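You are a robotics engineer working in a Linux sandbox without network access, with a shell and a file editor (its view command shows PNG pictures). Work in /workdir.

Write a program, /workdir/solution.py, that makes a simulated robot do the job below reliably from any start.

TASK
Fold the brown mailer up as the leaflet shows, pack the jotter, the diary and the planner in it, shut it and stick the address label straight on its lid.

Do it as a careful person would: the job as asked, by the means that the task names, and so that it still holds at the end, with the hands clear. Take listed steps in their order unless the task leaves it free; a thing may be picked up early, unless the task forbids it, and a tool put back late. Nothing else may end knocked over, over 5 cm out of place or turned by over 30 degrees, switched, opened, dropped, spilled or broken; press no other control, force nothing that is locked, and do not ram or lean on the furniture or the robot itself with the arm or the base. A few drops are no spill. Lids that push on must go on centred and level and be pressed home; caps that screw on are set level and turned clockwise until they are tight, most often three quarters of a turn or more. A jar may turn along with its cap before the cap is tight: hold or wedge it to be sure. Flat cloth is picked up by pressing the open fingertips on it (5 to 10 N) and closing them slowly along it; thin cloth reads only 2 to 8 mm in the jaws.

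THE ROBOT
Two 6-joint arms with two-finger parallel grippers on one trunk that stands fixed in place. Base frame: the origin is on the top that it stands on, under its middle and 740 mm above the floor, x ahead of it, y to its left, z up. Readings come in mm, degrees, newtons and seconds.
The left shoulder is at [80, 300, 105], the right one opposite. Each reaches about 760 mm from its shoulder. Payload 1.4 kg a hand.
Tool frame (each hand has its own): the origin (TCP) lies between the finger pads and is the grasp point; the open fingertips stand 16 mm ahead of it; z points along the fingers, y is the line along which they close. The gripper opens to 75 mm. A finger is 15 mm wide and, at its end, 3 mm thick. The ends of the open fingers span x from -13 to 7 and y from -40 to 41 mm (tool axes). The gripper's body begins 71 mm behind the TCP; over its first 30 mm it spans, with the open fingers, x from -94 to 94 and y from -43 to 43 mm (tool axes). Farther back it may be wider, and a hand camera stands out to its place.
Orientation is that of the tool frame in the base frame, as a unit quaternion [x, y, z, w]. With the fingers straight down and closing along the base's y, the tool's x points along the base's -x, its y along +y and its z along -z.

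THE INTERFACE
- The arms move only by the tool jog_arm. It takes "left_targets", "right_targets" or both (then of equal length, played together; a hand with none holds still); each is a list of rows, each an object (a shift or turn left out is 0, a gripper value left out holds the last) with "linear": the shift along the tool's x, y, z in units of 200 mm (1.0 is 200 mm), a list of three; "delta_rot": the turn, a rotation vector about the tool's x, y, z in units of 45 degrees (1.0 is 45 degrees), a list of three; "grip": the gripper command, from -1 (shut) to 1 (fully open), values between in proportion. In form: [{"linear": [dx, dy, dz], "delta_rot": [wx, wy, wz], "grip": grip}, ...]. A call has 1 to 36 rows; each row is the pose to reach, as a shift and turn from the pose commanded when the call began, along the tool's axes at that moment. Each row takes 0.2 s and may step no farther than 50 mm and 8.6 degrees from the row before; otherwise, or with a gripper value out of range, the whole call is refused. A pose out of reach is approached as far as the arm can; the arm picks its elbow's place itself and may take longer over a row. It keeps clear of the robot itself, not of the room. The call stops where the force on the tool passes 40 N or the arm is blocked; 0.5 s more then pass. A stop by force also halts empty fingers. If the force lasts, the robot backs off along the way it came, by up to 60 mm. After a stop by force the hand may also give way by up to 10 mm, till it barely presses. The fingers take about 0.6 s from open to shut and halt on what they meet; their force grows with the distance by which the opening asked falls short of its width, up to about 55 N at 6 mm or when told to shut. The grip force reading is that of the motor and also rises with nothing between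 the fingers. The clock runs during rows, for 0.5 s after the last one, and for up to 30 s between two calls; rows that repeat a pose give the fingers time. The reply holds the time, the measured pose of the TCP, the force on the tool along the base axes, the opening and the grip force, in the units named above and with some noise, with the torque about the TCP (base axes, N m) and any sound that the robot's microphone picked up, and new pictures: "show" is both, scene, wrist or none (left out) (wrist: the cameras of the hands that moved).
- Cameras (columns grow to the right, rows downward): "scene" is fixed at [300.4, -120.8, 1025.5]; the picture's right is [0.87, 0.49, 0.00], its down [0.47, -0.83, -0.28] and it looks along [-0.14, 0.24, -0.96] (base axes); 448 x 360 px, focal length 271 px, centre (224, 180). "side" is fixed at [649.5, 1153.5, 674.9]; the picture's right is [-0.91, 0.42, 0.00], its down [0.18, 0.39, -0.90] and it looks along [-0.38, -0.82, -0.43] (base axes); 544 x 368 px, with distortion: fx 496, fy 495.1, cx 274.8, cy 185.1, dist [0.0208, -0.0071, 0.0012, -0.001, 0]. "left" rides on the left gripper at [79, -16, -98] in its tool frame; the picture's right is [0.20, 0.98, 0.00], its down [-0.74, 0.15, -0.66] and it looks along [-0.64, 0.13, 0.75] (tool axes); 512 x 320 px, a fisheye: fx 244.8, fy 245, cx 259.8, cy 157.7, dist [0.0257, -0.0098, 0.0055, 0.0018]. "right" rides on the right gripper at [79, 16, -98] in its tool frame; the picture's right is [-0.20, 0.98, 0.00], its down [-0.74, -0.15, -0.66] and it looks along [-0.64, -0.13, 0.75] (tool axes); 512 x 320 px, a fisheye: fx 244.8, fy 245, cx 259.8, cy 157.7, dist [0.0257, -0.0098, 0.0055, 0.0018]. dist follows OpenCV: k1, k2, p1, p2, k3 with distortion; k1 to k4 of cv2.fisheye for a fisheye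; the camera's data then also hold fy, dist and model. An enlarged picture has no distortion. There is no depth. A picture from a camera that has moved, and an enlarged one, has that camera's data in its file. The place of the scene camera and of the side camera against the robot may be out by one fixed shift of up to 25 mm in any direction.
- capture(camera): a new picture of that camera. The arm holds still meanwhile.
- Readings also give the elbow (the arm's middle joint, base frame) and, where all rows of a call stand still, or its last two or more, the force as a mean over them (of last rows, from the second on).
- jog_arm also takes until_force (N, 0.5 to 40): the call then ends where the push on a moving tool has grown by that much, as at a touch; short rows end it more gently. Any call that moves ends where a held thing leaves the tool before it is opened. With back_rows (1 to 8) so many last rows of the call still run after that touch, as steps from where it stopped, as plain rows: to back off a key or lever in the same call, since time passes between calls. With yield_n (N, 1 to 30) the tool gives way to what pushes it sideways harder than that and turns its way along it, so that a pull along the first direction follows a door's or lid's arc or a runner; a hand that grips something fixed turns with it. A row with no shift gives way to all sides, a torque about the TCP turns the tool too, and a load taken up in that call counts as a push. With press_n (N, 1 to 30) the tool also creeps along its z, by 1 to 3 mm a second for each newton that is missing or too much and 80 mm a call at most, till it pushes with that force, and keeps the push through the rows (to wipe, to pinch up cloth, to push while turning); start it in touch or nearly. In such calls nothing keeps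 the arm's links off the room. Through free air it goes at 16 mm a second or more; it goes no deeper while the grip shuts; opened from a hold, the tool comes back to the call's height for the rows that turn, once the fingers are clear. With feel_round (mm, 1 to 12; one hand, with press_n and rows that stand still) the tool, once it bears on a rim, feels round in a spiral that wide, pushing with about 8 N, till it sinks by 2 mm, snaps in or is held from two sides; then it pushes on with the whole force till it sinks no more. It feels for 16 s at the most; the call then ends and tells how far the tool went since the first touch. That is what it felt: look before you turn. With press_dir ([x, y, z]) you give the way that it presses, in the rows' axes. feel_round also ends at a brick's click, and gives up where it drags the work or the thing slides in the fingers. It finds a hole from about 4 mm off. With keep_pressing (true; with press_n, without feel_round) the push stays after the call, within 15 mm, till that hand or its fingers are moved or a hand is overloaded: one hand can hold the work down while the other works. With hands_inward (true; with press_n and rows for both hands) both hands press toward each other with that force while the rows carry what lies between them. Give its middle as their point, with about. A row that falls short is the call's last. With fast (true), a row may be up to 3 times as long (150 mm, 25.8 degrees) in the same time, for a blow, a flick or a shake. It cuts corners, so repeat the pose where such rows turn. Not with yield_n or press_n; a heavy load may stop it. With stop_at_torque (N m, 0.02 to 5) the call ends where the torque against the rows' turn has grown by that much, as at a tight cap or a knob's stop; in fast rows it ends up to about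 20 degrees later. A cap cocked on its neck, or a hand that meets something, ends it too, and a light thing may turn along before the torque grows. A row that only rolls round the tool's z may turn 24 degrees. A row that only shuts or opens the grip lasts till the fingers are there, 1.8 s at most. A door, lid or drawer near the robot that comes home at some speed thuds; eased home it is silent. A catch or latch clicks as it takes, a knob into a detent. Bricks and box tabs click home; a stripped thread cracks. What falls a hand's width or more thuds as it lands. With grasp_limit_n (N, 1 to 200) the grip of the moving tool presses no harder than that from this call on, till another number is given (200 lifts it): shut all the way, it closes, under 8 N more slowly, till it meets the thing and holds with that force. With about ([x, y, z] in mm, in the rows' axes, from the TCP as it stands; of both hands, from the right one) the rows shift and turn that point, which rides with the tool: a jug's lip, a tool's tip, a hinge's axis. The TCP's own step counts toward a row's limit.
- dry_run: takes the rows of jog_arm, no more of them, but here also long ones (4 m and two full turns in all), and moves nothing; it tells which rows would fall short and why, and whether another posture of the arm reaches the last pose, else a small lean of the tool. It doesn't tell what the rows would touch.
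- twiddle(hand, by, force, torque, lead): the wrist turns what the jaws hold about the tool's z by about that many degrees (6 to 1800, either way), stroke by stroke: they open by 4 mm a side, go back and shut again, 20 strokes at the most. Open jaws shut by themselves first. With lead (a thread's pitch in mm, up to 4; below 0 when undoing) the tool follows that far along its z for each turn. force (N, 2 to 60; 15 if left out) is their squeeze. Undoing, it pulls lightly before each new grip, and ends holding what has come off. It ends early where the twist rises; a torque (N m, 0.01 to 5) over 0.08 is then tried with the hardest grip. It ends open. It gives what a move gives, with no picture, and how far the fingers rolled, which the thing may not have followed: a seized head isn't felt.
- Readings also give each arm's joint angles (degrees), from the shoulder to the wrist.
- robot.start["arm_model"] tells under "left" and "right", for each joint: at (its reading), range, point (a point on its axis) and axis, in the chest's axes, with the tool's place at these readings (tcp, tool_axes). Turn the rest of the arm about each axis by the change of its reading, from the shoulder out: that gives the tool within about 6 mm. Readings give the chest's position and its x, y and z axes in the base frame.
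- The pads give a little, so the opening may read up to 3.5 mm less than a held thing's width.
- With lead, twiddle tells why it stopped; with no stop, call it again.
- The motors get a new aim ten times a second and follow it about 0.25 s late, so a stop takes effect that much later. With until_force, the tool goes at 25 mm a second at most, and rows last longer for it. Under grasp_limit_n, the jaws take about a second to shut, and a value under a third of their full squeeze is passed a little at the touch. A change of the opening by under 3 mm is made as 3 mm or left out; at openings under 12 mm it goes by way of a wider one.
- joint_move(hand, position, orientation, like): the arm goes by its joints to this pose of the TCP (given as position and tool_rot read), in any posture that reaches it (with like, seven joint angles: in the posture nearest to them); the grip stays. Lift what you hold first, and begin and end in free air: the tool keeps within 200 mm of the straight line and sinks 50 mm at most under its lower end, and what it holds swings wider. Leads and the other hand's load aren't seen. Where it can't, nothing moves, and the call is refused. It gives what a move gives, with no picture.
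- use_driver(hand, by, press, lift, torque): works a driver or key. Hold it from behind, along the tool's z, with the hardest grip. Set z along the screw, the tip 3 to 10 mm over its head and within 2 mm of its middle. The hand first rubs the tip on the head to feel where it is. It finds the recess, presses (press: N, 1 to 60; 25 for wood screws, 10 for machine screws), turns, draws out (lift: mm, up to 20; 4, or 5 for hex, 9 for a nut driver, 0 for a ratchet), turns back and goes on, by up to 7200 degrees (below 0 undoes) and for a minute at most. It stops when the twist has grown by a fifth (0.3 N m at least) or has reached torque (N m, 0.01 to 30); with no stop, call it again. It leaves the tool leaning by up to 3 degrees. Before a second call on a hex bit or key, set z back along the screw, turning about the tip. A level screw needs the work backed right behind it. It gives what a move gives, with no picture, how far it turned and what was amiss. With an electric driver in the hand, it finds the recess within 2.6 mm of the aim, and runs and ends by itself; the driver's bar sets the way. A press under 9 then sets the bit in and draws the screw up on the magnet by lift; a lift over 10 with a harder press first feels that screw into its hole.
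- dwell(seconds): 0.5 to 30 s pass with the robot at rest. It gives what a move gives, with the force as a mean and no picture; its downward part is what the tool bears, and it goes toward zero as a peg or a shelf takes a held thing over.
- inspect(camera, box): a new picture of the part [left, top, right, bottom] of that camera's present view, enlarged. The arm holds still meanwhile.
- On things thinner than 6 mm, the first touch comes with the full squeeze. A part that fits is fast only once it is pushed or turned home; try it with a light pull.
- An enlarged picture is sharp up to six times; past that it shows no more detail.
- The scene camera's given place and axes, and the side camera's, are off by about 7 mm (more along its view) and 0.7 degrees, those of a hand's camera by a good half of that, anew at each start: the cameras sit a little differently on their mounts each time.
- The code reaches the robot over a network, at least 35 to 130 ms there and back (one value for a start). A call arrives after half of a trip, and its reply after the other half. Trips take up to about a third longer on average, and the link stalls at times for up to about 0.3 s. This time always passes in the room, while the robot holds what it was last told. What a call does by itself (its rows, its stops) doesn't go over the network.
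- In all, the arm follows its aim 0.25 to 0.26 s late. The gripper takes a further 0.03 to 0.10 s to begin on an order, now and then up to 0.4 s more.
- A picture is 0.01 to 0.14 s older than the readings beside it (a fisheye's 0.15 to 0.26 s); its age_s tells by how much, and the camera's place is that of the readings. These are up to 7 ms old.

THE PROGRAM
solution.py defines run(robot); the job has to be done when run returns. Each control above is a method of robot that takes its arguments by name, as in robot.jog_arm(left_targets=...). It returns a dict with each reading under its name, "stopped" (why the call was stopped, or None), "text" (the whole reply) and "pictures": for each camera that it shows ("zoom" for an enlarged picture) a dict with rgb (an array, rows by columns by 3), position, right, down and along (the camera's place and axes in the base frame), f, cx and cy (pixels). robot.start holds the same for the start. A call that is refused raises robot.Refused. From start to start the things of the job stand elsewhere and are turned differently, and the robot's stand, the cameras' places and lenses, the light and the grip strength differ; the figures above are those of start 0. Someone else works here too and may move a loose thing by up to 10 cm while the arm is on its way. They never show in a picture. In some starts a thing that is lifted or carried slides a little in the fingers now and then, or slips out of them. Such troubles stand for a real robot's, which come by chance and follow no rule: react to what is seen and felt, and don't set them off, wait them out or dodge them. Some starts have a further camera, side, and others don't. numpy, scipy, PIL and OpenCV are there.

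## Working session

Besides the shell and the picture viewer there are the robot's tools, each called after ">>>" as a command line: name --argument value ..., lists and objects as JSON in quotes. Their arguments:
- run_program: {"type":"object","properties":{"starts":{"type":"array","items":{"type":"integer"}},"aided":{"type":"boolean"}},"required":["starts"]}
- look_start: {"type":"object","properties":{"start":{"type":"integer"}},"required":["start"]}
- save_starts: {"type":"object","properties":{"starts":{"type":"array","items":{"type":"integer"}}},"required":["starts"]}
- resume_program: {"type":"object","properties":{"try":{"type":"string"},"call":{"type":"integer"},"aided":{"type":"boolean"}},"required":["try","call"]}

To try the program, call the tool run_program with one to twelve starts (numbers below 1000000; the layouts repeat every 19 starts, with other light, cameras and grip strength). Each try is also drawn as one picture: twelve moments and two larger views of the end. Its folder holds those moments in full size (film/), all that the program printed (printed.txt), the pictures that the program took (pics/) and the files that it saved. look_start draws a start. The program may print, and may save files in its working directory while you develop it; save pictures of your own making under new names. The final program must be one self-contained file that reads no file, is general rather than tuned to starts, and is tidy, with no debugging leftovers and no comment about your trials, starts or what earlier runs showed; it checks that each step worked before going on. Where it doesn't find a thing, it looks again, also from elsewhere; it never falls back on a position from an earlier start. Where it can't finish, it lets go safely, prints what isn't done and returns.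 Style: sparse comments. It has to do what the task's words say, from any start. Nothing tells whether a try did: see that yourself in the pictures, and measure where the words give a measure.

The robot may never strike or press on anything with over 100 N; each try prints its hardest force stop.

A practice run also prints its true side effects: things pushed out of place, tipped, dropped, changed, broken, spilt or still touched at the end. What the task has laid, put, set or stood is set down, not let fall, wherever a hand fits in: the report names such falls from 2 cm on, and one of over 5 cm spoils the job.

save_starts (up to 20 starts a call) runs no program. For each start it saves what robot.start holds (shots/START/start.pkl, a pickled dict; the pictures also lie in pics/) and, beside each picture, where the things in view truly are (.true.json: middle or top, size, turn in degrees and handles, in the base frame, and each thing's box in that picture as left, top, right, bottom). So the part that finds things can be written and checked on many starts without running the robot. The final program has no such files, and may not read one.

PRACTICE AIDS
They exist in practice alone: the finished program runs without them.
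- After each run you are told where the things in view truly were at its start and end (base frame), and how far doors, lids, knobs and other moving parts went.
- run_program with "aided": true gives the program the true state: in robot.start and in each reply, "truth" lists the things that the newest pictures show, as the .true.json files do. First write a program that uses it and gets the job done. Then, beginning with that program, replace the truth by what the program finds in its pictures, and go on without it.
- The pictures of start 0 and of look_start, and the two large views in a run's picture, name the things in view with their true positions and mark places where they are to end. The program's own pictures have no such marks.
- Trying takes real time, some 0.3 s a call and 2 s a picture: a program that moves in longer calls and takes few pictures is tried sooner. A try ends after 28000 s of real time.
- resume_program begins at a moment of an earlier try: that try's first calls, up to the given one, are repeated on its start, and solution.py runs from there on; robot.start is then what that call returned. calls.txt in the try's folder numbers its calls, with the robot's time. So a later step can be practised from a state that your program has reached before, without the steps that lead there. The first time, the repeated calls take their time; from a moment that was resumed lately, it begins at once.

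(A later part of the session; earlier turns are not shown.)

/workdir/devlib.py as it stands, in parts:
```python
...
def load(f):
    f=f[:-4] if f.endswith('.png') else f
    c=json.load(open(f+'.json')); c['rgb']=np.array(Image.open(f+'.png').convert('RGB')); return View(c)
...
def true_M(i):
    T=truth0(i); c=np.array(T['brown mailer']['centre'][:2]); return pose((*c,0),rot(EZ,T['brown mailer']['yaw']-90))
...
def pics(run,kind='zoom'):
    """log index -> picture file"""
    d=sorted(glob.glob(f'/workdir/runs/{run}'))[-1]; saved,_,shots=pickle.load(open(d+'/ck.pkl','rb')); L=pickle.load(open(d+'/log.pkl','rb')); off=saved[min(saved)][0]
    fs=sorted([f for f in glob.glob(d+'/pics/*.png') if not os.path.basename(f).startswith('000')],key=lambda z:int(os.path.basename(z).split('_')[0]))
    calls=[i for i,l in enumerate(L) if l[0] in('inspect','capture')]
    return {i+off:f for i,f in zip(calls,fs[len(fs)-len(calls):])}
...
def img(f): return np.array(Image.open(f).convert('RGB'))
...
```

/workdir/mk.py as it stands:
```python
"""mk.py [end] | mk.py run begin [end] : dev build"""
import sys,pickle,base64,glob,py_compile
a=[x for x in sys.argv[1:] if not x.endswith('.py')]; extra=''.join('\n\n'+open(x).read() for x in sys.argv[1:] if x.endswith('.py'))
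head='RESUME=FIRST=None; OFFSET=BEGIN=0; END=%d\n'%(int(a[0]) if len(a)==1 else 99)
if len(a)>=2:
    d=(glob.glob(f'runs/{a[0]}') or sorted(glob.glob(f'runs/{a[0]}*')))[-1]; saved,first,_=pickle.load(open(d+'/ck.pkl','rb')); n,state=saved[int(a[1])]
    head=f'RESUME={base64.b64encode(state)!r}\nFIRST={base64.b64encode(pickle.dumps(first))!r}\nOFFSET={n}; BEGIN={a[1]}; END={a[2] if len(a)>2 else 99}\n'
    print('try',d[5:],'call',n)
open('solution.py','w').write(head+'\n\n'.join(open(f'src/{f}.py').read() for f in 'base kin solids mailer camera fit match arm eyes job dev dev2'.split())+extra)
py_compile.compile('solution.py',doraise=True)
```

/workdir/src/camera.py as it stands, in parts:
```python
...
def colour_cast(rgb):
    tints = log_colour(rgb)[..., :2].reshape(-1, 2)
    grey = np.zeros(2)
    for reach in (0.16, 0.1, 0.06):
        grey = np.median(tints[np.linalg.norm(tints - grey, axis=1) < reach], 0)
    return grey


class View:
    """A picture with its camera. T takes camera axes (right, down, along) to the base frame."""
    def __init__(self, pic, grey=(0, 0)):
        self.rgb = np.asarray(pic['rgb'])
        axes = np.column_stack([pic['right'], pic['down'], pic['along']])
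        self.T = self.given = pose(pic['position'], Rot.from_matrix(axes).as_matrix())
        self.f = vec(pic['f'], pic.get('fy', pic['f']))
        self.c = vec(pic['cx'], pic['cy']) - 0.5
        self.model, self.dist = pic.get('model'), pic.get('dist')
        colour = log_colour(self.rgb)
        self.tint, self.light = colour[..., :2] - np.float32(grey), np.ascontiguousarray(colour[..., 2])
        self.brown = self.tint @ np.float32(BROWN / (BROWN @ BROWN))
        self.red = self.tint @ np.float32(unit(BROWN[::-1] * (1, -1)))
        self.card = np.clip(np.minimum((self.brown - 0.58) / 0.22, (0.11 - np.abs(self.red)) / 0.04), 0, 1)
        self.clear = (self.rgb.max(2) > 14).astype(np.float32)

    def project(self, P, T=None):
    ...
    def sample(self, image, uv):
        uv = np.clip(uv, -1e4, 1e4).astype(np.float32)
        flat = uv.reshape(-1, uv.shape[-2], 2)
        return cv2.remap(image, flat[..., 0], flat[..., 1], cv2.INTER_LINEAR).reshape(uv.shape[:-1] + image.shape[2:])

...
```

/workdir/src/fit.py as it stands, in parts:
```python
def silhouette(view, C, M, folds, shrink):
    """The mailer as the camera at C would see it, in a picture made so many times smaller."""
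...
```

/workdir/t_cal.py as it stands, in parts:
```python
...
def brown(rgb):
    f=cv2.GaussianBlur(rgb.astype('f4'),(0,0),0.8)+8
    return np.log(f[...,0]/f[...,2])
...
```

```bash
cd /workdir && cat > t_x.py <<'E'
from devlib import *
rows=[]
for d in sorted(glob.glob('shots/*'),key=lambda d:int(d[6:])):
    i=int(d[6:]); M=true_M(i); r=[i]
    for cam in ('scene','left'):
        f=f'{d}/pics/000_{cam}'; c=json.load(open(f+'.json')); c['rgb']=img(f+'.png'); v=View(c,colour_cast(c['rgb']))
        m=silhouette(v,v.T,M,{},1); k=5 if cam=='scene' else 21
        inn=(cv2.erode(m,np.ones((k,k)))>.9)&(v.brown>.3)
        g=np.stack(np.meshgrid(np.arange(60.,340,5),np.arange(-350.,380,5),0),-1)[:,:,0]
        uv=v.project(g); b=v.sample(cv2.medianBlur(v.brown,5),uv); out=(v.sample(cv2.dilate(m,np.ones((k+12,k+12))),uv)<.1)&(v.sample(v.clear,uv)>.9)&(np.abs(v.sample(v.red,uv))<.08)
        r+=list(np.percentile(v.brown[inn],[10,50])*100) if inn.sum()>200 else [99,99]
        r+=[np.percentile(b[out],93)*100]
    rows.append(r)
a=np.array(rows); print(np.percentile(a[:,1:],[0,5,50,95,100],axis=0).round())
print(a[(a[:,3]>25)|(a[:,6]>30)|(a[:,4]<75)].round())
E
python3 t_x.py
```

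```text
Traceback (most recent call last):
  File "/workdir/t_x.py", line 12, in <module>
    r+=[np.percentile(b[out],93)*100]
        ~~~~~~~~~~~~~^^^^^^^^^^^
IndexError: index -1 is out of bounds for axis 0 with size 0
```

```bash
cd /workdir && sed -i 's/r+=\[np.percentile(b\[out\],93)\*100\]/r+=[np.percentile(b[out],93)*100 if out.sum()>20 else 0]/' t_x.py && python3 t_x.py
cat > t_y.py <<'E'
from devlib import *
rows=[]
for d in sorted(glob.glob('runs/079*')+glob.glob('runs/08[013]*')):
    saved,first,shots=pickle.load(open(d+'/ck.pkl','rb')); P=pics(d[5:]); r=[]
    for cam in ('left','right'):
        grey=colour_cast(cv2.imdecode(first['pictures'][cam]['rgb'],1)); lo=[]
        for n,f in P.items():
            if n<saved[1][0] and f.endswith(cam+'.png'):
                c=json.load(open(f[:-4]+'.json')); c['rgb']=img(f); v=View(c,grey)
                m=cv2.erode(np.uint8((v.brown>.45)&(np.abs(v.red)<.1)),np.ones((13,13)))>0
                if m.sum()>500: lo.append(np.percentile(v.brown[m],25))
        r+=[min(lo)*100,np.median(lo)*100]
    rows.append(r)
print(np.percentile(rows,[0,5,25,50,100],axis=0).round())
E
python3 t_y.py
```

```text
[[ 66.  92.  -7.  84.  87. -17.]
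 [ 80.  93.  -5.  87.  92. -13.]
 [ 87.  97.   6.  96.  99.  -4.]
 [ 92. 100.  43.  99. 117.   0.]
 [ 95. 109.  47. 112. 130.  94.]]
[[  6.  82.  92.  28.  93.  97. -14.]
 [ 11.  92. 101.  17.  97. 124.  94.]
 [104.  90.  98.  43.  90. 115.   0.]
 [107.  86.  97.  31.  89. 130.   0.]
 [117.  81.  93.  31.  93.  98. -12.]
 [118.  84.  93.  34.  99.  99. -17.]
 [125.  87.  96.  47.  95. 100.   6.]
 [126.  85. 100.  36.  92.  99.   0.]
 [128.  95. 109.  43.  99. 103.   0.]
 [131.  87.  98.  37.  99.  99. -10.]
 [135.  91.  99.  45. 112. 126.  -9.]]
[[ 83.  85.  74.  75.]
 [ 86.  89.  76.  79.]
 [ 91.  92.  88.  89.]
 [ 94.  95.  93.  94.]
 [100. 101. 104. 112.]]
```

```bash
cd /workdir && sed -i 's/(self.brown - 0.58) \/ 0.22/(self.brown - 0.55) \/ 0.22/' src/camera.py && python3 mk.py
```

```text
(no output)
```

>>> run_program --starts '[57,72,63,61,104,107,125,128,135,126,131,118]' --aided true

```text
start 57: the program ran to its end; ended at 1386 s after 511 calls; force stops 0; side effects: none; picture: runs/085_start57/film.png
truly, at the start (base frame, mm): brown mailer middle [207.0, 160.0, 2.0], turned 93.0 degrees; jotter middle [252.0, -154.0, 8.0], turned 119.0 degrees; brown mailer inside top [203.0, 160.0, 3.0], turned 93.0 degrees; diary middle [135.0, -105.0, 8.0], turned 88.0 degrees; planner middle [26.0, -101.0, 8.0], turned 79.0 degrees; address label middle [49.0, 506.0, 75.0], turned 91.0 degrees; brown mailer right front ear middle [290.0, 286.0, 2.0], turned to -0.0 degrees (shut 90.0, open 0.0); brown mailer front wall middle [298.0, 165.0, 2.0], turned to 0.0 degrees (shut 90.0, open 0.0); spare roller middle [208.0, -300.0, 17.0], turned 90.0 degrees; brown mailer right outer wall middle [200.0, 291.0, 2.0], turned to -0.0 degrees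 (shut 90.0, open 0.0); brown mailer right wall top middle [198.0, 327.0, 2.0], turned to 0.0 degrees (shut 90.0, open 0.0); brown mailer right inner wall middle [196.0, 362.0, 2.0], turned to 0.0 degrees (shut 90.0, open 0.0); rubber roller middle [148.0, -450.0, 145.0], turned 90.0 degrees; worn roller middle [148.0, -450.0, 99.0], turned 90.0 degrees; steel collar middle [148.0, -450.0, 167.0], turned 90.0 degrees; bronze bush middle [148.0, -450.0, 178.0], turned 90.0 degrees
truly, at the end (base frame, mm): brown mailer middle [277.0, 131.0, 2.0], turned 100.0 degrees; jotter middle [277.0, 137.0, 11.0], turned 19.0 degrees; brown mailer inside top [273.0, 131.0, 3.0], turned 100.0 degrees; diary middle [280.0, 127.0, 26.0], turned -168.0 degrees; planner middle [278.0, 130.0, 42.0], turned 12.0 degrees; address label middle [49.0, 506.0, 75.0], turned 91.0 degrees; spare roller middle [208.0, -300.0, 17.0], turned 90.0 degrees; brown mailer right front ear middle [293.0, 231.0, 33.0], turned to 89.5 degrees (shut 90.0, open 0.0); bronze bush middle [148.0, -450.0, 178.0], turned 90.0 degrees; spindle nut middle [148.0, -450.0, 191.0], turned 90.0 degrees; steel collar middle [148.0, -450.0, 167.0], turned 90.0 degrees; brown mailer right wall top middle [260.0, 225.0, 67.0], turned to 83.9 degrees (shut 90.0, open 0.0); rubber roller middle [148.0, -450.0, 145.0], turned 90.0 degrees; brown mailer left lid wing middle [241.0, 12.0, 125.0], turned to 0.8 degrees (shut 90.0, open 0.0); brown mailer left wall top middle [294.0, 38.0, 67.0], turned to 82.1 degrees (shut 90.0, open 0.0); brown mailer left front ear middle [327.0, 44.0, 33.0], turned to 89.5 degrees (shut 90.0, open 0.0)
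truly, parts that move: brown mailer right front ear turns from 90 (shut) to 0 (open) degrees: -0 at the start, -34.2 to 160.3 on the way, 89.5 at the end; brown mailer front wall turns from 90 (shut) to 0 (open) degrees: 0 at the start, 0 to 149.8 on the way, 89.4 at the end; brown mailer right outer wall turns from 90 (shut) to 0 (open) degrees: -0 at the start, -0 to 90.6 on the way, 89.6 at the end; brown mailer right wall top turns from 90 (shut) to 0 (open) degrees: 0 at the start, 0 to 83.9 on the way, 83.9 at the end; brown mailer right inner wall turns from 90 (shut) to 0 (open) degrees: 0 at the start, 0 to 100.1 on the way, 95.4 at the end; brown mailer left inner wall turns from 90 (shut) to 0 (open) degrees: 0 at the start, 0 to 111.4 on the way, 97.2 at the end; brown mailer left wall top turns from 90 (shut) to 0 (open) degrees: 0 at the start, 0 to 82.2 on the way, 82.1 at the end; brown mailer left front ear turns from 90 (shut) to 0 (open) degrees: -0 at the start, -34.2 to 159.5 on the way, 89.5 at the end
EXC

start 72: the program ran to its end; ended at 1408 s after 515 calls; force stops 0; side effects: none; picture: runs/085_start72/film.png
truly, at the start (base frame, mm): brown mailer middle [234.0, 311.0, 2.0], turned 71.0 degrees; jotter middle [272.0, -33.0, 8.0], turned 70.0 degrees; brown mailer inside top [230.0, 312.0, 3.0], turned 71.0 degrees; diary middle [130.0, -33.0, 8.0], turned 72.0 degrees; planner middle [22.0, 116.0, 8.0], turned 82.0 degrees; address label middle [121.0, 635.0, 75.0], turned 101.0 degrees; brown mailer front wall middle [320.0, 282.0, 2.0], turned to 0.0 degrees (shut 90.0, open 0.0); brown mailer right front ear middle [358.0, 397.0, 2.0], turned to -0.0 degrees (shut 90.0, open 0.0); brown mailer left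 front ear middle [280.0, 167.0, 2.0], turned to -0.0 degrees (shut 90.0, open 0.0); brown mailer right outer wall middle [276.0, 435.0, 2.0], turned to -0.0 degrees (shut 90.0, open 0.0); brown mailer right wall top middle [287.0, 469.0, 2.0], turned to 0.0 degrees (shut 90.0, open 0.0); spare roller middle [208.0, -200.0, 17.0], turned 90.0 degrees; rubber roller middle [148.0, -350.0, 145.0], turned 90.0 degrees; brown mailer right inner wall middle [299.0, 502.0, 2.0], turned to 0.0 degrees (shut 90.0, open 0.0); worn roller middle [148.0, -350.0, 99.0], turned 90.0 degrees; brown mailer left outer wall middle [192.0, 187.0, 2.0], turned to -0.0 degrees (shut 90.0, open 0.0)
truly, at the end (base frame, mm): brown mailer middle [235.0, 105.0, 2.0], turned 148.0 degrees; jotter middle [233.0, 108.0, 11.0], turned 61.0 degrees; brown mailer inside top [233.0, 101.0, 3.0], turned 148.0 degrees; diary middle [238.0, 105.0, 26.0], turned -121.0 degrees; planner middle [238.0, 104.0, 42.0], turned 59.0 degrees; address label middle [238.0, 105.0, 66.0], turned -30.0 degrees; spare roller middle [208.0, -200.0, 17.0], turned 90.0 degrees; rubber roller middle [148.0, -350.0, 145.0], turned 90.0 degrees; worn roller middle [148.0, -350.0, 99.0], turned 90.0 degrees; rubber roller middle [148.0, -350.0, 53.0], turned 90.0 degrees; brown mailer left back ear middle [298.0, 27.0, 32.0], turned to 89.5 degrees (shut 90.0, open 0.0); brown mailer left wall top middle [315.0, 55.0, 67.0], turned to 82.3 degrees (shut 90.0, open 0.0); brown mailer left outer wall middle [318.0, 53.0, 34.0], turned to 89.6 degrees (shut 90.0, open 0.0); brown mailer left inner wall middle [312.0, 57.0, 35.0], turned to 97.0 degrees (shut 90.0, open 0.0); brown mailer left lid wing middle [303.0, 61.0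, 41.0], turned to 103.0 degrees (shut 90.0, open 0.0); brown mailer left front ear middle [333.0, 83.0, 33.0], turned to 89.5 degrees (shut 90.0, open 0.0)
truly, parts that move: brown mailer front wall turns from 90 (shut) to 0 (open) degrees: 0 at the start, 0 to 149.5 on the way, 89.4 at the end; brown mailer right front ear turns from 90 (shut) to 0 (open) degrees: -0 at the start, -33.1 to 161.9 on the way, 89.5 at the end; brown mailer left front ear turns from 90 (shut) to 0 (open) degrees: -0 at the start, -33.1 to 163.9 on the way, 89.5 at the end; brown mailer right outer wall turns from 90 (shut) to 0 (open) degrees: -0 at the start, -0 to 90.6 on the way, 89.6 at the end; brown mailer right wall top turns from 90 (shut) to 0 (open) degrees: 0 at the start, 0 to 82.7 on the way, 82.7 at the end; brown mailer right inner wall turns from 90 (shut) to 0 (open) degrees: 0 at the start, 0 to 100 on the way, 96.6 at the end; brown mailer left outer wall turns from 90 (shut) to 0 (open) degrees: -0 at the start, -0 to 90.8 on the way, 89.6 at the end; brown mailer right back ear turns from 90 (shut) to 0 (open) degrees: 0 at the start, -14.1 to 168.3 on the way, 89.5 at the end

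start 63: the program ran to its end; ended at 1465 s after 548 calls; force stops 0; side effects: none; picture: runs/085_start63/film.png
truly, at the start (base frame, mm): brown mailer middle [216.0, 123.0, 2.0], turned 119.0 degrees; jotter middle [300.0, -150.0, 8.0], turned 106.0 degrees; brown mailer inside top [212.0, 121.0, 3.0], turned 119.0 degrees; diary middle [176.0, -170.0, 8.0], turned 88.0 degrees; planner middle [64.0, -151.0, 8.0], turned 82.0 degrees; address label middle [332.0, 460.0, 75.0], turned 85.0 degrees; spare roller middle [258.0, -350.0, 17.0], turned 90.0 degrees; brown mailer front wall middle [295.0, 168.0, 2.0], turned to 0.0 degrees (shut 90.0, open 0.0); brown mailer right front ear middle [235.0, 273.0, 2.0], turned to -0.0 degrees (shut 90.0, open 0.0); label feeder middle [289.0, 464.0, 38.0], turned 85.0 degrees; brown mailer left front ear middle [354.0, 62.0, 2.0], turned to -0.0 degrees (shut 90.0, open 0.0); brown mailer right outer wall middle [151.0, 237.0, 2.0], turned to -0.0 degrees (shut 90.0, open 0.0); rubber roller middle [198.0, -500.0, 145.0], turned 90.0 degrees; worn roller middle [198.0, -500.0, 99.0], turned 90.0 degrees; brown mailer left inner wall middle [315.0, -53.0, 2.0], turned to 0.0 degrees (shut 90.0, open 0.0); rubber roller middle [198.0, -500.0, 53.0], turned 90.0 degrees
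truly, at the end (base frame, mm): brown mailer middle [247.0, 101.0, 2.0], turned 145.0 degrees; brown mailer inside top [244.0, 97.0, 3.0], turned 145.0 degrees; diary middle [255.0, 104.0, 26.0], turned -122.0 degrees; planner middle [245.0, 108.0, 42.0], turned 56.0 degrees; address label middle [246.0, 102.0, 66.0], turned -34.0 degrees; label feeder middle [289.0, 464.0, 38.0], turned 85.0 degrees; spare roller middle [258.0, -350.0, 17.0], turned 90.0 degrees; rubber roller middle [198.0, -500.0, 145.0], turned 90.0 degrees; worn roller middle [198.0, -500.0, 99.0], turned 90.0 degrees; brown mailer left wall top middle [325.0, 46.0, 67.0], turned to 82.6 degrees (shut 90.0, open 0.0); brown mailer left back ear middle [306.0, 20.0, 32.0], turned to 89.5 degrees (shut 90.0, open 0.0); brown mailer left outer wall middle [327.0, 44.0, 34.0], turned to 89.6 degrees (shut 90.0, open 0.0); rubber roller middle [198.0, -500.0, 53.0], turned 90.0 degrees; brown mailer left inner wall middle [322.0, 48.0, 35.0], turned to 96.7 degrees (shut 90.0, open 0.0); brown mailer left lid wing middle [313.0, 53.0, 41.0], turned to 103.0 degrees (shut 90.0, open 0.0); brown mailer left front ear middle [344.0, 73.0, 33.0], turned to 89.5 degrees (shut 90.0, open 0.0)
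truly, parts that move: brown mailer front wall turns from 90 (shut) to 0 (open) degrees: 0 at the start, 0 to 149.2 on the way, 89.4 at the end; brown mailer right front ear turns from 90 (shut) to 0 (open) degrees: -0 at the start, -31.7 to 160.3 on the way, 89.5 at the end; brown mailer left front ear turns from 90 (shut) to 0 (open) degrees: -0 at the start, -31.7 to 163.1 on the way, 89.5 at the end; brown mailer right outer wall turns from 90 (shut) to 0 (open) degrees: -0 at the start, -0 to 90 on the way, 89.6 at the end; brown mailer left inner wall turns from 90 (shut) to 0 (open) degrees: 0 at the start, 0 to 110.8 on the way, 96.7 at the end; brown mailer left wall top turns from 90 (shut) to 0 (open) degrees: 0 at the start, -0.1 to 82.9 on the way, 82.6 at the end; brown mailer left outer wall turns from 90 (shut) to 0 (open) degrees: -0 at the start, -0 to 90.9 on the way, 89.6 at the end; brown mailer left back ear turns from 90 (shut) to 0 (open) degrees: 0 at the start, -27 to 162.1 on the way, 89.5 at the end

start 61: the program ran to its end; ended at 1474 s after 523 calls; force stops 0; side effects: none; picture: runs/085_start61/film.png
truly, at the start (base frame, mm): brown mailer middle [182.0, 125.0, 2.0], turned 100.0 degrees; jotter middle [239.0, -173.0, 8.0], turned 91.0 degrees; brown mailer inside top [178.0, 124.0, 3.0], turned 100.0 degrees; diary middle [135.0, -195.0, 8.0], turned 86.0 degrees; planner middle [5.0, -100.0, 8.0], turned 99.0 degrees; address label middle [235.0, 454.0, 75.0], turned 83.0 degrees; brown mailer right front ear middle [249.0, 260.0, 2.0], turned to -0.0 degrees (shut 90.0, open 0.0); spare roller middle [208.0, -350.0, 17.0], turned 90.0 degrees; brown mailer front wall middle [271.0, 141.0, 2.0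], turned to 0.0 degrees (shut 90.0, open 0.0); brown mailer right outer wall middle [158.0, 254.0, 2.0], turned to -0.0 degrees (shut 90.0, open 0.0); brown mailer right wall top middle [152.0, 289.0, 2.0], turned to 0.0 degrees (shut 90.0, open 0.0); label feeder middle [192.0, 460.0, 38.0], turned 83.0 degrees; brown mailer right inner wall middle [146.0, 324.0, 2.0], turned to 0.0 degrees (shut 90.0, open 0.0); brown mailer left inner wall middle [217.0, -74.0, 2.0], turned to 0.0 degrees (shut 90.0, open 0.0); brown mailer left front ear middle [292.0, 21.0, 2.0], turned to -0.0 degrees (shut 90.0, open 0.0); nylon spacer middle [148.0, -500.0, 122.0], turned 90.0 degrees
truly, at the end (base frame, mm): brown mailer middle [241.0, 103.0, 2.0], turned 144.0 degrees; jotter middle [239.0, 110.0, 11.0], turned 60.0 degrees; brown mailer inside top [239.0, 99.0, 3.0], turned 144.0 degrees; diary middle [248.0, 105.0, 26.0], turned 55.0 degrees; planner middle [248.0, 103.0, 42.0], turned -125.0 degrees; address label middle [242.0, 101.0, 66.0], turned -37.0 degrees; label feeder middle [193.0, 460.0, 38.0], turned 83.0 degrees; spare roller middle [208.0, -350.0, 17.0], turned 90.0 degrees; brown mailer left wall top middle [318.0, 47.0, 67.0], turned to 82.5 degrees (shut 90.0, open 0.0); brown mailer left back ear middle [300.0, 21.0, 32.0], turned to 89.5 degrees (shut 90.0, open 0.0); brown mailer left outer wall middle [321.0, 45.0, 34.0], turned to 89.6 degrees (shut 90.0, open 0.0); brown mailer left inner wall middle [315.0, 49.0, 35.0], turned to 96.8 degrees (shut 90.0, open 0.0); brown mailer left lid wing middle [307.0, 54.0, 41.0], turned to 103.0 degrees (shut 90.0, open 0.0); spindle nut middle [148.0, -500.0, 191.0], turned 90.0 degrees; bronze bush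 middle [148.0, -500.0, 178.0], turned 90.0 degrees; steel collar middle [148.0, -500.0, 167.0], turned 90.0 degrees
truly, parts that move: brown mailer right front ear turns from 90 (shut) to 0 (open) degrees: -0 at the start, -39.6 to 162.9 on the way, 89.5 at the end; brown mailer front wall turns from 90 (shut) to 0 (open) degrees: 0 at the start, 0 to 151.1 on the way, 89.4 at the end; brown mailer right outer wall turns from 90 (shut) to 0 (open) degrees: -0 at the start, -0 to 90.6 on the way, 89.6 at the end; brown mailer right wall top turns from 90 (shut) to 0 (open) degrees: 0 at the start, 0 to 81.7 on the way, 81.7 at the end; brown mailer right inner wall turns from 90 (shut) to 0 (open) degrees: 0 at the start, 0 to 110.8 on the way, 97.6 at the end; brown mailer left inner wall turns from 90 (shut) to 0 (open) degrees: 0 at the start, -0.1 to 110 on the way, 96.8 at the end; brown mailer left front ear turns from 90 (shut) to 0 (open) degrees: -0 at the start, -39.6 to 163.1 on the way, 89.5 at the end; brown mailer left outer wall turns from 90 (shut) to 0 (open) degrees: -0 at the start, -0 to 90.6 on the way, 89.6 at the end

start 104: the program ran to its end; ended at 1443 s after 504 calls; force stops 0; side effects: none; picture: runs/085_start104/film.png
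truly, at the start (base frame, mm): brown mailer middle [257.0, 202.0, 2.0], turned 94.0 degrees; jotter middle [284.0, -107.0, 8.0], turned 90.0 degrees; brown mailer inside top [253.0, 202.0, 3.0], turned 94.0 degrees; diary middle [173.0, -138.0, 8.0], turned 80.0 degrees; planner middle [7.0, -160.0, 8.0], turned 92.0 degrees; address label middle [253.0, 509.0, 75.0], turned 85.0 degrees; brown mailer right front ear middle [338.0, 330.0, 2.0], turned to -0.0 degrees (shut 90.0, open 0.0); brown mailer front wall middle [348.0, 209.0, 2.0], turned to -0.0 degrees (shut 90.0, open 0.0); brown mailer right outer wall middle [247.0, 333.0, 2.0], turned to -0.0 degrees (shut 90.0, open 0.0); brown mailer right wall top middle [244.0, 369.0, 2.0], turned to 0.0 degrees (shut 90.0, open 0.0); spare roller middle [208.0, -300.0, 17.0], turned 90.0 degrees; brown mailer right inner wall middle [241.0, 404.0, 2.0], turned to 0.0 degrees (shut 90.0, open 0.0); brown mailer left front ear middle [357.0, 89.0, 2.0], turned to -0.0 degrees (shut 90.0, open 0.0); brown mailer right back ear middle [158.0, 316.0, 2.0], turned to 0.0 degrees (shut 90.0, open 0.0); brown mailer back wall middle [166.0, 195.0, 2.0], turned to -0.0 degrees (shut 90.0, open 0.0); brown mailer left outer wall middle [267.0, 72.0, 2.0], turned to -0.0 degrees (shut 90.0, open 0.0)
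truly, at the end (base frame, mm): brown mailer middle [232.0, 103.0, 2.0], turned 149.0 degrees; jotter middle [236.0, 107.0, 11.0], turned -118.0 degrees; brown mailer inside top [230.0, 100.0, 3.0], turned 149.0 degrees; diary middle [230.0, 106.0, 26.0], turned 60.0 degrees; planner middle [235.0, 104.0, 42.0], turned -121.0 degrees; address label middle [231.0, 101.0, 66.0], turned -30.0 degrees; label feeder middle [210.0, 513.0, 38.0], turned 85.0 degrees; spare roller middle [208.0, -300.0, 17.0], turned 90.0 degrees; spindle nut middle [148.0, -450.0, 191.0], turned 90.0 degrees; bronze bush middle [148.0, -450.0, 178.0], turned 90.0 degrees; steel collar middle [148.0, -450.0, 167.0], turned 90.0 degrees; rubber roller middle [148.0, -450.0, 145.0], turned 90.0 degrees; brown mailer left back ear middle [297.0, 27.0, 32.0], turned to 89.5 degrees (shut 90.0, open 0.0); nylon spacer middle [148.0, -450.0, 122.0], turned 90.0 degrees; brown mailer left wall top middle [314.0, 54.0, 67.0], turned to 81.0 degrees (shut 90.0, open 0.0); worn roller middle [148.0, -450.0, 99.0], turned 90.0 degrees
truly, parts that move: brown mailer right front ear turns from 90 (shut) to 0 (open) degrees: -0 at the start, -32.4 to 163.5 on the way, 89.5 at the end; brown mailer front wall turns from 90 (shut) to 0 (open) degrees: -0 at the start, -0 to 149.4 on the way, 89.3 at the end; brown mailer right outer wall turns from 90 (shut) to 0 (open) degrees: -0 at the start, -0 to 90.6 on the way, 89.6 at the end; brown mailer right wall top turns from 90 (shut) to 0 (open) degrees: 0 at the start, 0 to 82.3 on the way, 82.3 at the end; brown mailer right inner wall turns from 90 (shut) to 0 (open) degrees: 0 at the start, 0 to 103.7 on the way, 97 at the end; brown mailer left front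 ear turns from 90 (shut) to 0 (open) degrees: -0 at the start, -32.4 to 165.5 on the way, 89.5 at the end; brown mailer right back ear turns from 90 (shut) to 0 (open) degrees: 0 at the start, -14.2 to 164.6 on the way, 89.5 at the end; brown mailer back wall turns from 90 (shut) to 0 (open) degrees: -0 at the start, -0.8 to 148.3 on the way, 91 at the end

start 107: the program ran to its end; ended at 1432 s after 547 calls; force stops 0; side effects: none; picture: runs/085_start107/film.png
truly, at the start (base frame, mm): brown mailer middle [265.0, 202.0, 2.0], turned 98.0 degrees; jotter middle [298.0, -125.0, 8.0], turned 80.0 degrees; brown mailer inside top [261.0, 202.0, 3.0], turned 98.0 degrees; diary middle [114.0, -23.0, 8.0], turned 87.0 degrees; planner middle [146.0, -182.0, 8.0], turned 92.0 degrees; address label middle [141.0, 469.0, 75.0], turned 60.0 degrees; brown mailer right front ear middle [337.0, 335.0, 2.0], turned to -0.0 degrees (shut 90.0, open 0.0); brown mailer front wall middle [355.0, 215.0, 2.0], turned to 0.0 degrees (shut 90.0, open 0.0); spare roller middle [258.0, -300.0, 17.0], turned 90.0 degrees; brown mailer right outer wall middle [246.0, 332.0, 2.0], turned to -0.0 degrees (shut 90.0, open 0.0); brown mailer right wall top middle [241.0, 368.0, 2.0], turned to 0.0 degrees (shut 90.0, open 0.0); brown mailer right inner wall middle [236.0, 402.0, 2.0], turned to 0.0 degrees (shut 90.0, open 0.0); brown mailer left front ear middle [371.0, 95.0, 2.0], turned to -0.0 degrees (shut 90.0, open 0.0); rubber roller middle [198.0, -450.0, 145.0], turned 90.0 degrees; worn roller middle [198.0, -450.0, 99.0], turned 90.0 degrees; steel collar middle [198.0, -450.0, 167.0], turned 90.0 degrees
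truly, at the end (base frame, mm): brown mailer middle [234.0, 101.0, 2.0], turned 147.0 degrees; jotter middle [240.0, 104.0, 11.0], turned 60.0 degrees; brown mailer inside top [232.0, 98.0, 3.0], turned 147.0 degrees; diary middle [236.0, 105.0, 26.0], turned 58.0 degrees; planner middle [236.0, 102.0, 42.0], turned 57.0 degrees; address label middle [234.0, 98.0, 66.0], turned -35.0 degrees; spare roller middle [258.0, -300.0, 17.0], turned 90.0 degrees; spindle nut middle [198.0, -450.0, 191.0], turned 90.0 degrees; steel collar middle [198.0, -450.0, 167.0], turned 90.0 degrees; rubber roller middle [198.0, -450.0, 145.0], turned 90.0 degrees; worn roller middle [198.0, -450.0, 99.0], turned 90.0 degrees; rubber roller middle [198.0, -450.0, 53.0], turned 90.0 degrees; brown mailer left back ear middle [296.0, 23.0, 32.0], turned to 89.5 degrees (shut 90.0, open 0.0); brown mailer left wall top middle [314.0, 50.0, 67.0], turned to 83.1 degrees (shut 90.0, open 0.0); label feeder middle [104.0, 491.0, 38.0], turned 60.0 degrees; brown mailer left outer wall middle [317.0, 48.0, 34.0], turned to 89.6 degrees (shut 90.0, open 0.0)
truly, parts that move: brown mailer right front ear turns from 90 (shut) to 0 (open) degrees: -0 at the start, -32.1 to 161.4 on the way, 89.5 at the end; brown mailer front wall turns from 90 (shut) to 0 (open) degrees: 0 at the start, 0 to 149.3 on the way, 89.3 at the end; brown mailer right outer wall turns from 90 (shut) to 0 (open) degrees: -0 at the start, -0 to 90.6 on the way, 89.6 at the end; brown mailer right wall top turns from 90 (shut) to 0 (open) degrees: 0 at the start, 0 to 84.1 on the way, 83.9 at the end; brown mailer right inner wall turns from 90 (shut) to 0 (open) degrees: 0 at the start, 0 to 101.3 on the way, 95.5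 at the end; brown mailer left front ear turns from 90 (shut) to 0 (open) degrees: -0 at the start, -32.1 to 162 on the way, 89.5 at the end; brown mailer left inner wall turns from 90 (shut) to 0 (open) degrees: 0 at the start, 0 to 102.5 on the way, 96.3 at the end; brown mailer left outer wall turns from 90 (shut) to 0 (open) degrees: -0 at the start, -0 to 90.8 on the way, 89.6 at the end

start 125: the program ran to its end; ended at 1405 s after 522 calls; force stops 0; side effects: none; picture: runs/085_start125/film.png
truly, at the start (base frame, mm): brown mailer middle [262.0, 120.0, 2.0], turned 89.0 degrees; jotter middle [304.0, -189.0, 8.0], turned 109.0 degrees; brown mailer inside top [258.0, 120.0, 3.0], turned 89.0 degrees; diary middle [186.0, -187.0, 8.0], turned 75.0 degrees; planner middle [99.0, -70.0, 8.0], turned 92.0 degrees; address label middle [305.0, 462.0, 75.0], turned 79.0 degrees; brown mailer right front ear middle [354.0, 240.0, 2.0], turned to -0.0 degrees (shut 90.0, open 0.0); brown mailer right wall top middle [265.0, 287.0, 2.0], turned to 0.0 degrees (shut 90.0, open 0.0); brown mailer right inner wall middle [266.0, 322.0, 2.0], turned to 0.0 degrees (shut 90.0, open 0.0); brown mailer right outer wall middle [264.0, 251.0, 2.0], turned to -0.0 degrees (shut 90.0, open 0.0); spare roller middle [258.0, -350.0, 17.0], turned 90.0 degrees; brown mailer front wall middle [353.0, 118.0, 2.0], turned to 0.0 degrees (shut 90.0, open 0.0); label feeder middle [263.0, 470.0, 38.0], turned 79.0 degrees; brown mailer right back ear middle [174.0, 243.0, 2.0], turned to 0.0 degrees (shut 90.0, open 0.0); nylon spacer middle [198.0, -500.0, 122.0], turned 90.0 degrees; rubber roller middle [198.0, -500.0, 145.0], turned 90.0 degrees
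truly, at the end (base frame, mm): brown mailer middle [244.0, 100.0, 2.0], turned 148.0 degrees; jotter middle [246.0, 99.0, 11.0], turned 66.0 degrees; brown mailer inside top [242.0, 97.0, 3.0], turned 148.0 degrees; diary middle [253.0, 104.0, 26.0], turned -119.0 degrees; planner middle [245.0, 105.0, 42.0], turned 58.0 degrees; address label middle [245.0, 102.0, 66.0], turned -30.0 degrees; label feeder middle [263.0, 470.0, 38.0], turned 79.0 degrees; spare roller middle [258.0, -350.0, 17.0], turned 90.0 degrees; spindle nut middle [198.0, -500.0, 191.0], turned 90.0 degrees; bronze bush middle [198.0, -500.0, 178.0], turned 90.0 degrees; steel collar middle [198.0, -500.0, 167.0], turned 90.0 degrees; rubber roller middle [198.0, -500.0, 145.0], turned 90.0 degrees; brown mailer left back ear middle [308.0, 23.0, 32.0], turned to 89.5 degrees (shut 90.0, open 0.0); nylon spacer middle [198.0, -500.0, 122.0], turned 90.0 degrees; brown mailer left wall top middle [325.0, 50.0, 67.0], turned to 82.4 degrees (shut 90.0, open 0.0); worn roller middle [198.0, -500.0, 99.0], turned 90.0 degrees
truly, parts that move: brown mailer right front ear turns from 90 (shut) to 0 (open) degrees: -0 at the start, -31.8 to 170 on the way, 89.5 at the end; brown mailer right wall top turns from 90 (shut) to 0 (open) degrees: 0 at the start, 0 to 80.8 on the way, 80.8 at the end; brown mailer right inner wall turns from 90 (shut) to 0 (open) degrees: 0 at the start, 0 to 111 on the way, 98.5 at the end; brown mailer right outer wall turns from 90 (shut) to 0 (open) degrees: -0 at the start, -0 to 90.7 on the way, 89.6 at the end; brown mailer front wall turns from 90 (shut) to 0 (open) degrees: 0 at the start, 0 to 149.2 on the way, 89.4 at the end; brown mailer right back ear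 turns from 90 (shut) to 0 (open) degrees: 0 at the start, -13.6 to 167.1 on the way, 89.5 at the end; brown mailer left inner wall turns from 90 (shut) to 0 (open) degrees: 0 at the start, 0 to 111.8 on the way, 97 at the end; brown mailer left outer wall turns from 90 (shut) to 0 (open) degrees: -0 at the start, -0 to 91.1 on the way, 89.6 at the end

start 128: the program ran to its end; ended at 1383 s after 500 calls; force stops 0; side effects: none; picture: runs/085_start128/film.png
truly, at the start (base frame, mm): brown mailer middle [283.0, 122.0, 2.0], turned 88.0 degrees; jotter middle [299.0, -169.0, 8.0], turned 81.0 degrees; brown mailer inside top [279.0, 122.0, 3.0], turned 88.0 degrees; diary middle [191.0, -157.0, 8.0], turned 87.0 degrees; planner middle [39.0, -104.0, 8.0], turned 64.0 degrees; address label middle [192.0, 459.0, 75.0], turned 118.0 degrees; brown mailer right front ear middle [378.0, 239.0, 2.0], turned to -0.0 degrees (shut 90.0, open 0.0); brown mailer right wall top middle [289.0, 288.0, 2.0], turned to 0.0 degrees (shut 90.0, open 0.0); brown mailer right inner wall middle [291.0, 324.0, 2.0], turned to 0.0 degrees (shut 90.0, open 0.0); brown mailer right outer wall middle [288.0, 252.0, 2.0], turned to -0.0 degrees (shut 90.0, open 0.0); spare roller middle [258.0, -350.0, 17.0], turned 90.0 degrees; brown mailer front wall middle [374.0, 118.0, 2.0], turned to 0.0 degrees (shut 90.0, open 0.0); brown mailer right back ear middle [197.0, 246.0, 2.0], turned to 0.0 degrees (shut 90.0, open 0.0); brown mailer left inner wall middle [274.0, -80.0, 2.0], turned to 0.0 degrees (shut 90.0, open 0.0); worn roller middle [198.0, -500.0, 99.0], turned 90.0 degrees; rubber roller middle [198.0, -500.0, 53.0], turned 90.0 degrees
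truly, at the end (base frame, mm): brown mailer middle [226.0, 102.0, 2.0], turned 151.0 degrees; jotter middle [233.0, 107.0, 11.0], turned 63.0 degrees; brown mailer inside top [224.0, 99.0, 3.0], turned 151.0 degrees; diary middle [232.0, 107.0, 26.0], turned 61.0 degrees; planner middle [232.0, 103.0, 42.0], turned -119.0 degrees; address label middle [227.0, 100.0, 66.0], turned -32.0 degrees; spare roller middle [258.0, -350.0, 17.0], turned 90.0 degrees; label feeder middle [154.0, 439.0, 38.0], turned 118.0 degrees; worn roller middle [198.0, -500.0, 99.0], turned 90.0 degrees; brown mailer left back ear middle [293.0, 28.0, 32.0], turned to 89.5 degrees (shut 90.0, open 0.0); brown mailer left wall top middle [309.0, 56.0, 67.0], turned to 79.5 degrees (shut 90.0, open 0.0); rubber roller middle [198.0, -500.0, 53.0], turned 90.0 degrees; brown mailer left outer wall middle [312.0, 54.0, 34.0], turned to 89.7 degrees (shut 90.0, open 0.0); brown mailer left inner wall middle [306.0, 58.0, 36.0], turned to 99.8 degrees (shut 90.0, open 0.0); brown mailer left lid wing middle [297.0, 62.0, 41.0], turned to 102.9 degrees (shut 90.0, open 0.0); brown mailer left front ear middle [325.0, 85.0, 33.0], turned to 89.5 degrees (shut 90.0, open 0.0)
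truly, parts that move: brown mailer right front ear turns from 90 (shut) to 0 (open) degrees: -0 at the start, -31.1 to 164 on the way, 89.5 at the end; brown mailer right wall top turns from 90 (shut) to 0 (open) degrees: 0 at the start, 0 to 80.2 on the way, 80.2 at the end; brown mailer right inner wall turns from 90 (shut) to 0 (open) degrees: 0 at the start, 0 to 111.9 on the way, 99.1 at the end; brown mailer right outer wall turns from 90 (shut) to 0 (open) degrees: -0 at the start, -0 to 90.6 on the way, 89.7 at the end; brown mailer front wall turns from 90 (shut) to 0 (open) degrees: 0 at the start, 0 to 149.1 on the way, 89.3 at the end; brown mailer right back ear turns from 90 (shut) to 0 (open) degrees: 0 at the start, -14.4 to 162 on the way, 89.5 at the end; brown mailer left inner wall turns from 90 (shut) to 0 (open) degrees: 0 at the start, 0 to 110.8 on the way, 99.8 at the end; brown mailer left wall top turns from 90 (shut) to 0 (open) degrees: 0 at the start, 0 to 81.1 on the way, 79.5 at the end

start 135: the program ran to its end; ended at 1428 s after 533 calls; force stops 0; side effects: none; picture: runs/085_start135/film.png
truly, at the start (base frame, mm): brown mailer middle [249.0, 128.0, 2.0], turned 118.0 degrees; jotter middle [296.0, -147.0, 8.0], turned 74.0 degrees; brown mailer inside top [246.0, 127.0, 3.0], turned 118.0 degrees; diary middle [179.0, -147.0, 8.0], turned 99.0 degrees; planner middle [71.0, -163.0, 8.0], turned 81.0 degrees; address label middle [236.0, 465.0, 75.0], turned 100.0 degrees; brown mailer right front ear middle [272.0, 278.0, 2.0], turned to -0.0 degrees (shut 90.0, open 0.0); brown mailer front wall middle [330.0, 171.0, 2.0], turned to 0.0 degrees (shut 90.0, open 0.0); spare roller middle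 [258.0, -350.0, 17.0], turned 90.0 degrees; brown mailer right outer wall middle [188.0, 244.0, 2.0], turned to -0.0 degrees (shut 90.0, open 0.0); brown mailer right wall top middle [171.0, 276.0, 2.0], turned to 0.0 degrees (shut 90.0, open 0.0); brown mailer left front ear middle [385.0, 63.0, 2.0], turned to -0.0 degrees (shut 90.0, open 0.0); brown mailer right inner wall middle [155.0, 307.0, 2.0], turned to 0.0 degrees (shut 90.0, open 0.0); label feeder middle [194.0, 458.0, 38.0], turned 100.0 degrees; brown mailer left inner wall middle [343.0, -50.0, 2.0], turned to 0.0 degrees (shut 90.0, open 0.0); nylon spacer middle [198.0, -500.0, 122.0], turned 90.0 degrees
truly, at the end (base frame, mm): brown mailer middle [242.0, 99.0, 2.0], turned 145.0 degrees; jotter middle [244.0, 103.0, 11.0], turned 56.0 degrees; brown mailer inside top [240.0, 96.0, 3.0], turned 145.0 degrees; diary middle [243.0, 104.0, 26.0], turned 55.0 degrees; planner middle [244.0, 101.0, 42.0], turned 56.0 degrees; address label middle [246.0, 103.0, 66.0], turned -34.0 degrees; spare roller middle [258.0, -350.0, 17.0], turned 90.0 degrees; label feeder middle [194.0, 458.0, 38.0], turned 100.0 degrees; spindle nut middle [198.0, -500.0, 191.0], turned 90.0 degrees; bronze bush middle [198.0, -500.0, 178.0], turned 90.0 degrees; steel collar middle [198.0, -500.0, 167.0], turned 90.0 degrees; rubber roller middle [198.0, -500.0, 145.0], turned 90.0 degrees; nylon spacer middle [198.0, -500.0, 122.0], turned 90.0 degrees; worn roller middle [198.0, -500.0, 99.0], turned 90.0 degrees; brown mailer left wall top middle [320.0, 45.0, 67.0], turned to 79.9 degrees (shut 90.0, open 0.0); brown mailer left back ear middle [302.0, 19.0, 32.0], turned to 89.5 degrees (shut 90.0, open 0.0)
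truly, parts that move: brown mailer right front ear turns from 90 (shut) to 0 (open) degrees: -0 at the start, -34.7 to 162 on the way, 89.5 at the end; brown mailer front wall turns from 90 (shut) to 0 (open) degrees: 0 at the start, 0 to 149.9 on the way, 89.3 at the end; brown mailer right outer wall turns from 90 (shut) to 0 (open) degrees: -0 at the start, -0.1 to 90.6 on the way, 89.6 at the end; brown mailer right wall top turns from 90 (shut) to 0 (open) degrees: 0 at the start, 0 to 84.4 on the way, 84.3 at the end; brown mailer left front ear turns from 90 (shut) to 0 (open) degrees: -0 at the start, -34.7 to 160.7 on the way, 89.5 at the end; brown mailer right inner wall turns from 90 (shut) to 0 (open) degrees: 0 at the start, 0 to 104 on the way, 95.1 at the end; brown mailer left inner wall turns from 90 (shut) to 0 (open) degrees: 0 at the start, 0 to 115.3 on the way, 99.4 at the end; brown mailer left outer wall turns from 90 (shut) to 0 (open) degrees: -0 at the start, -0.1 to 90.6 on the way, 89.7 at the end

start 126: the program ran to its end; ended at 1430 s after 545 calls; force stops 0; side effects: none; picture: runs/085_start126/film.png
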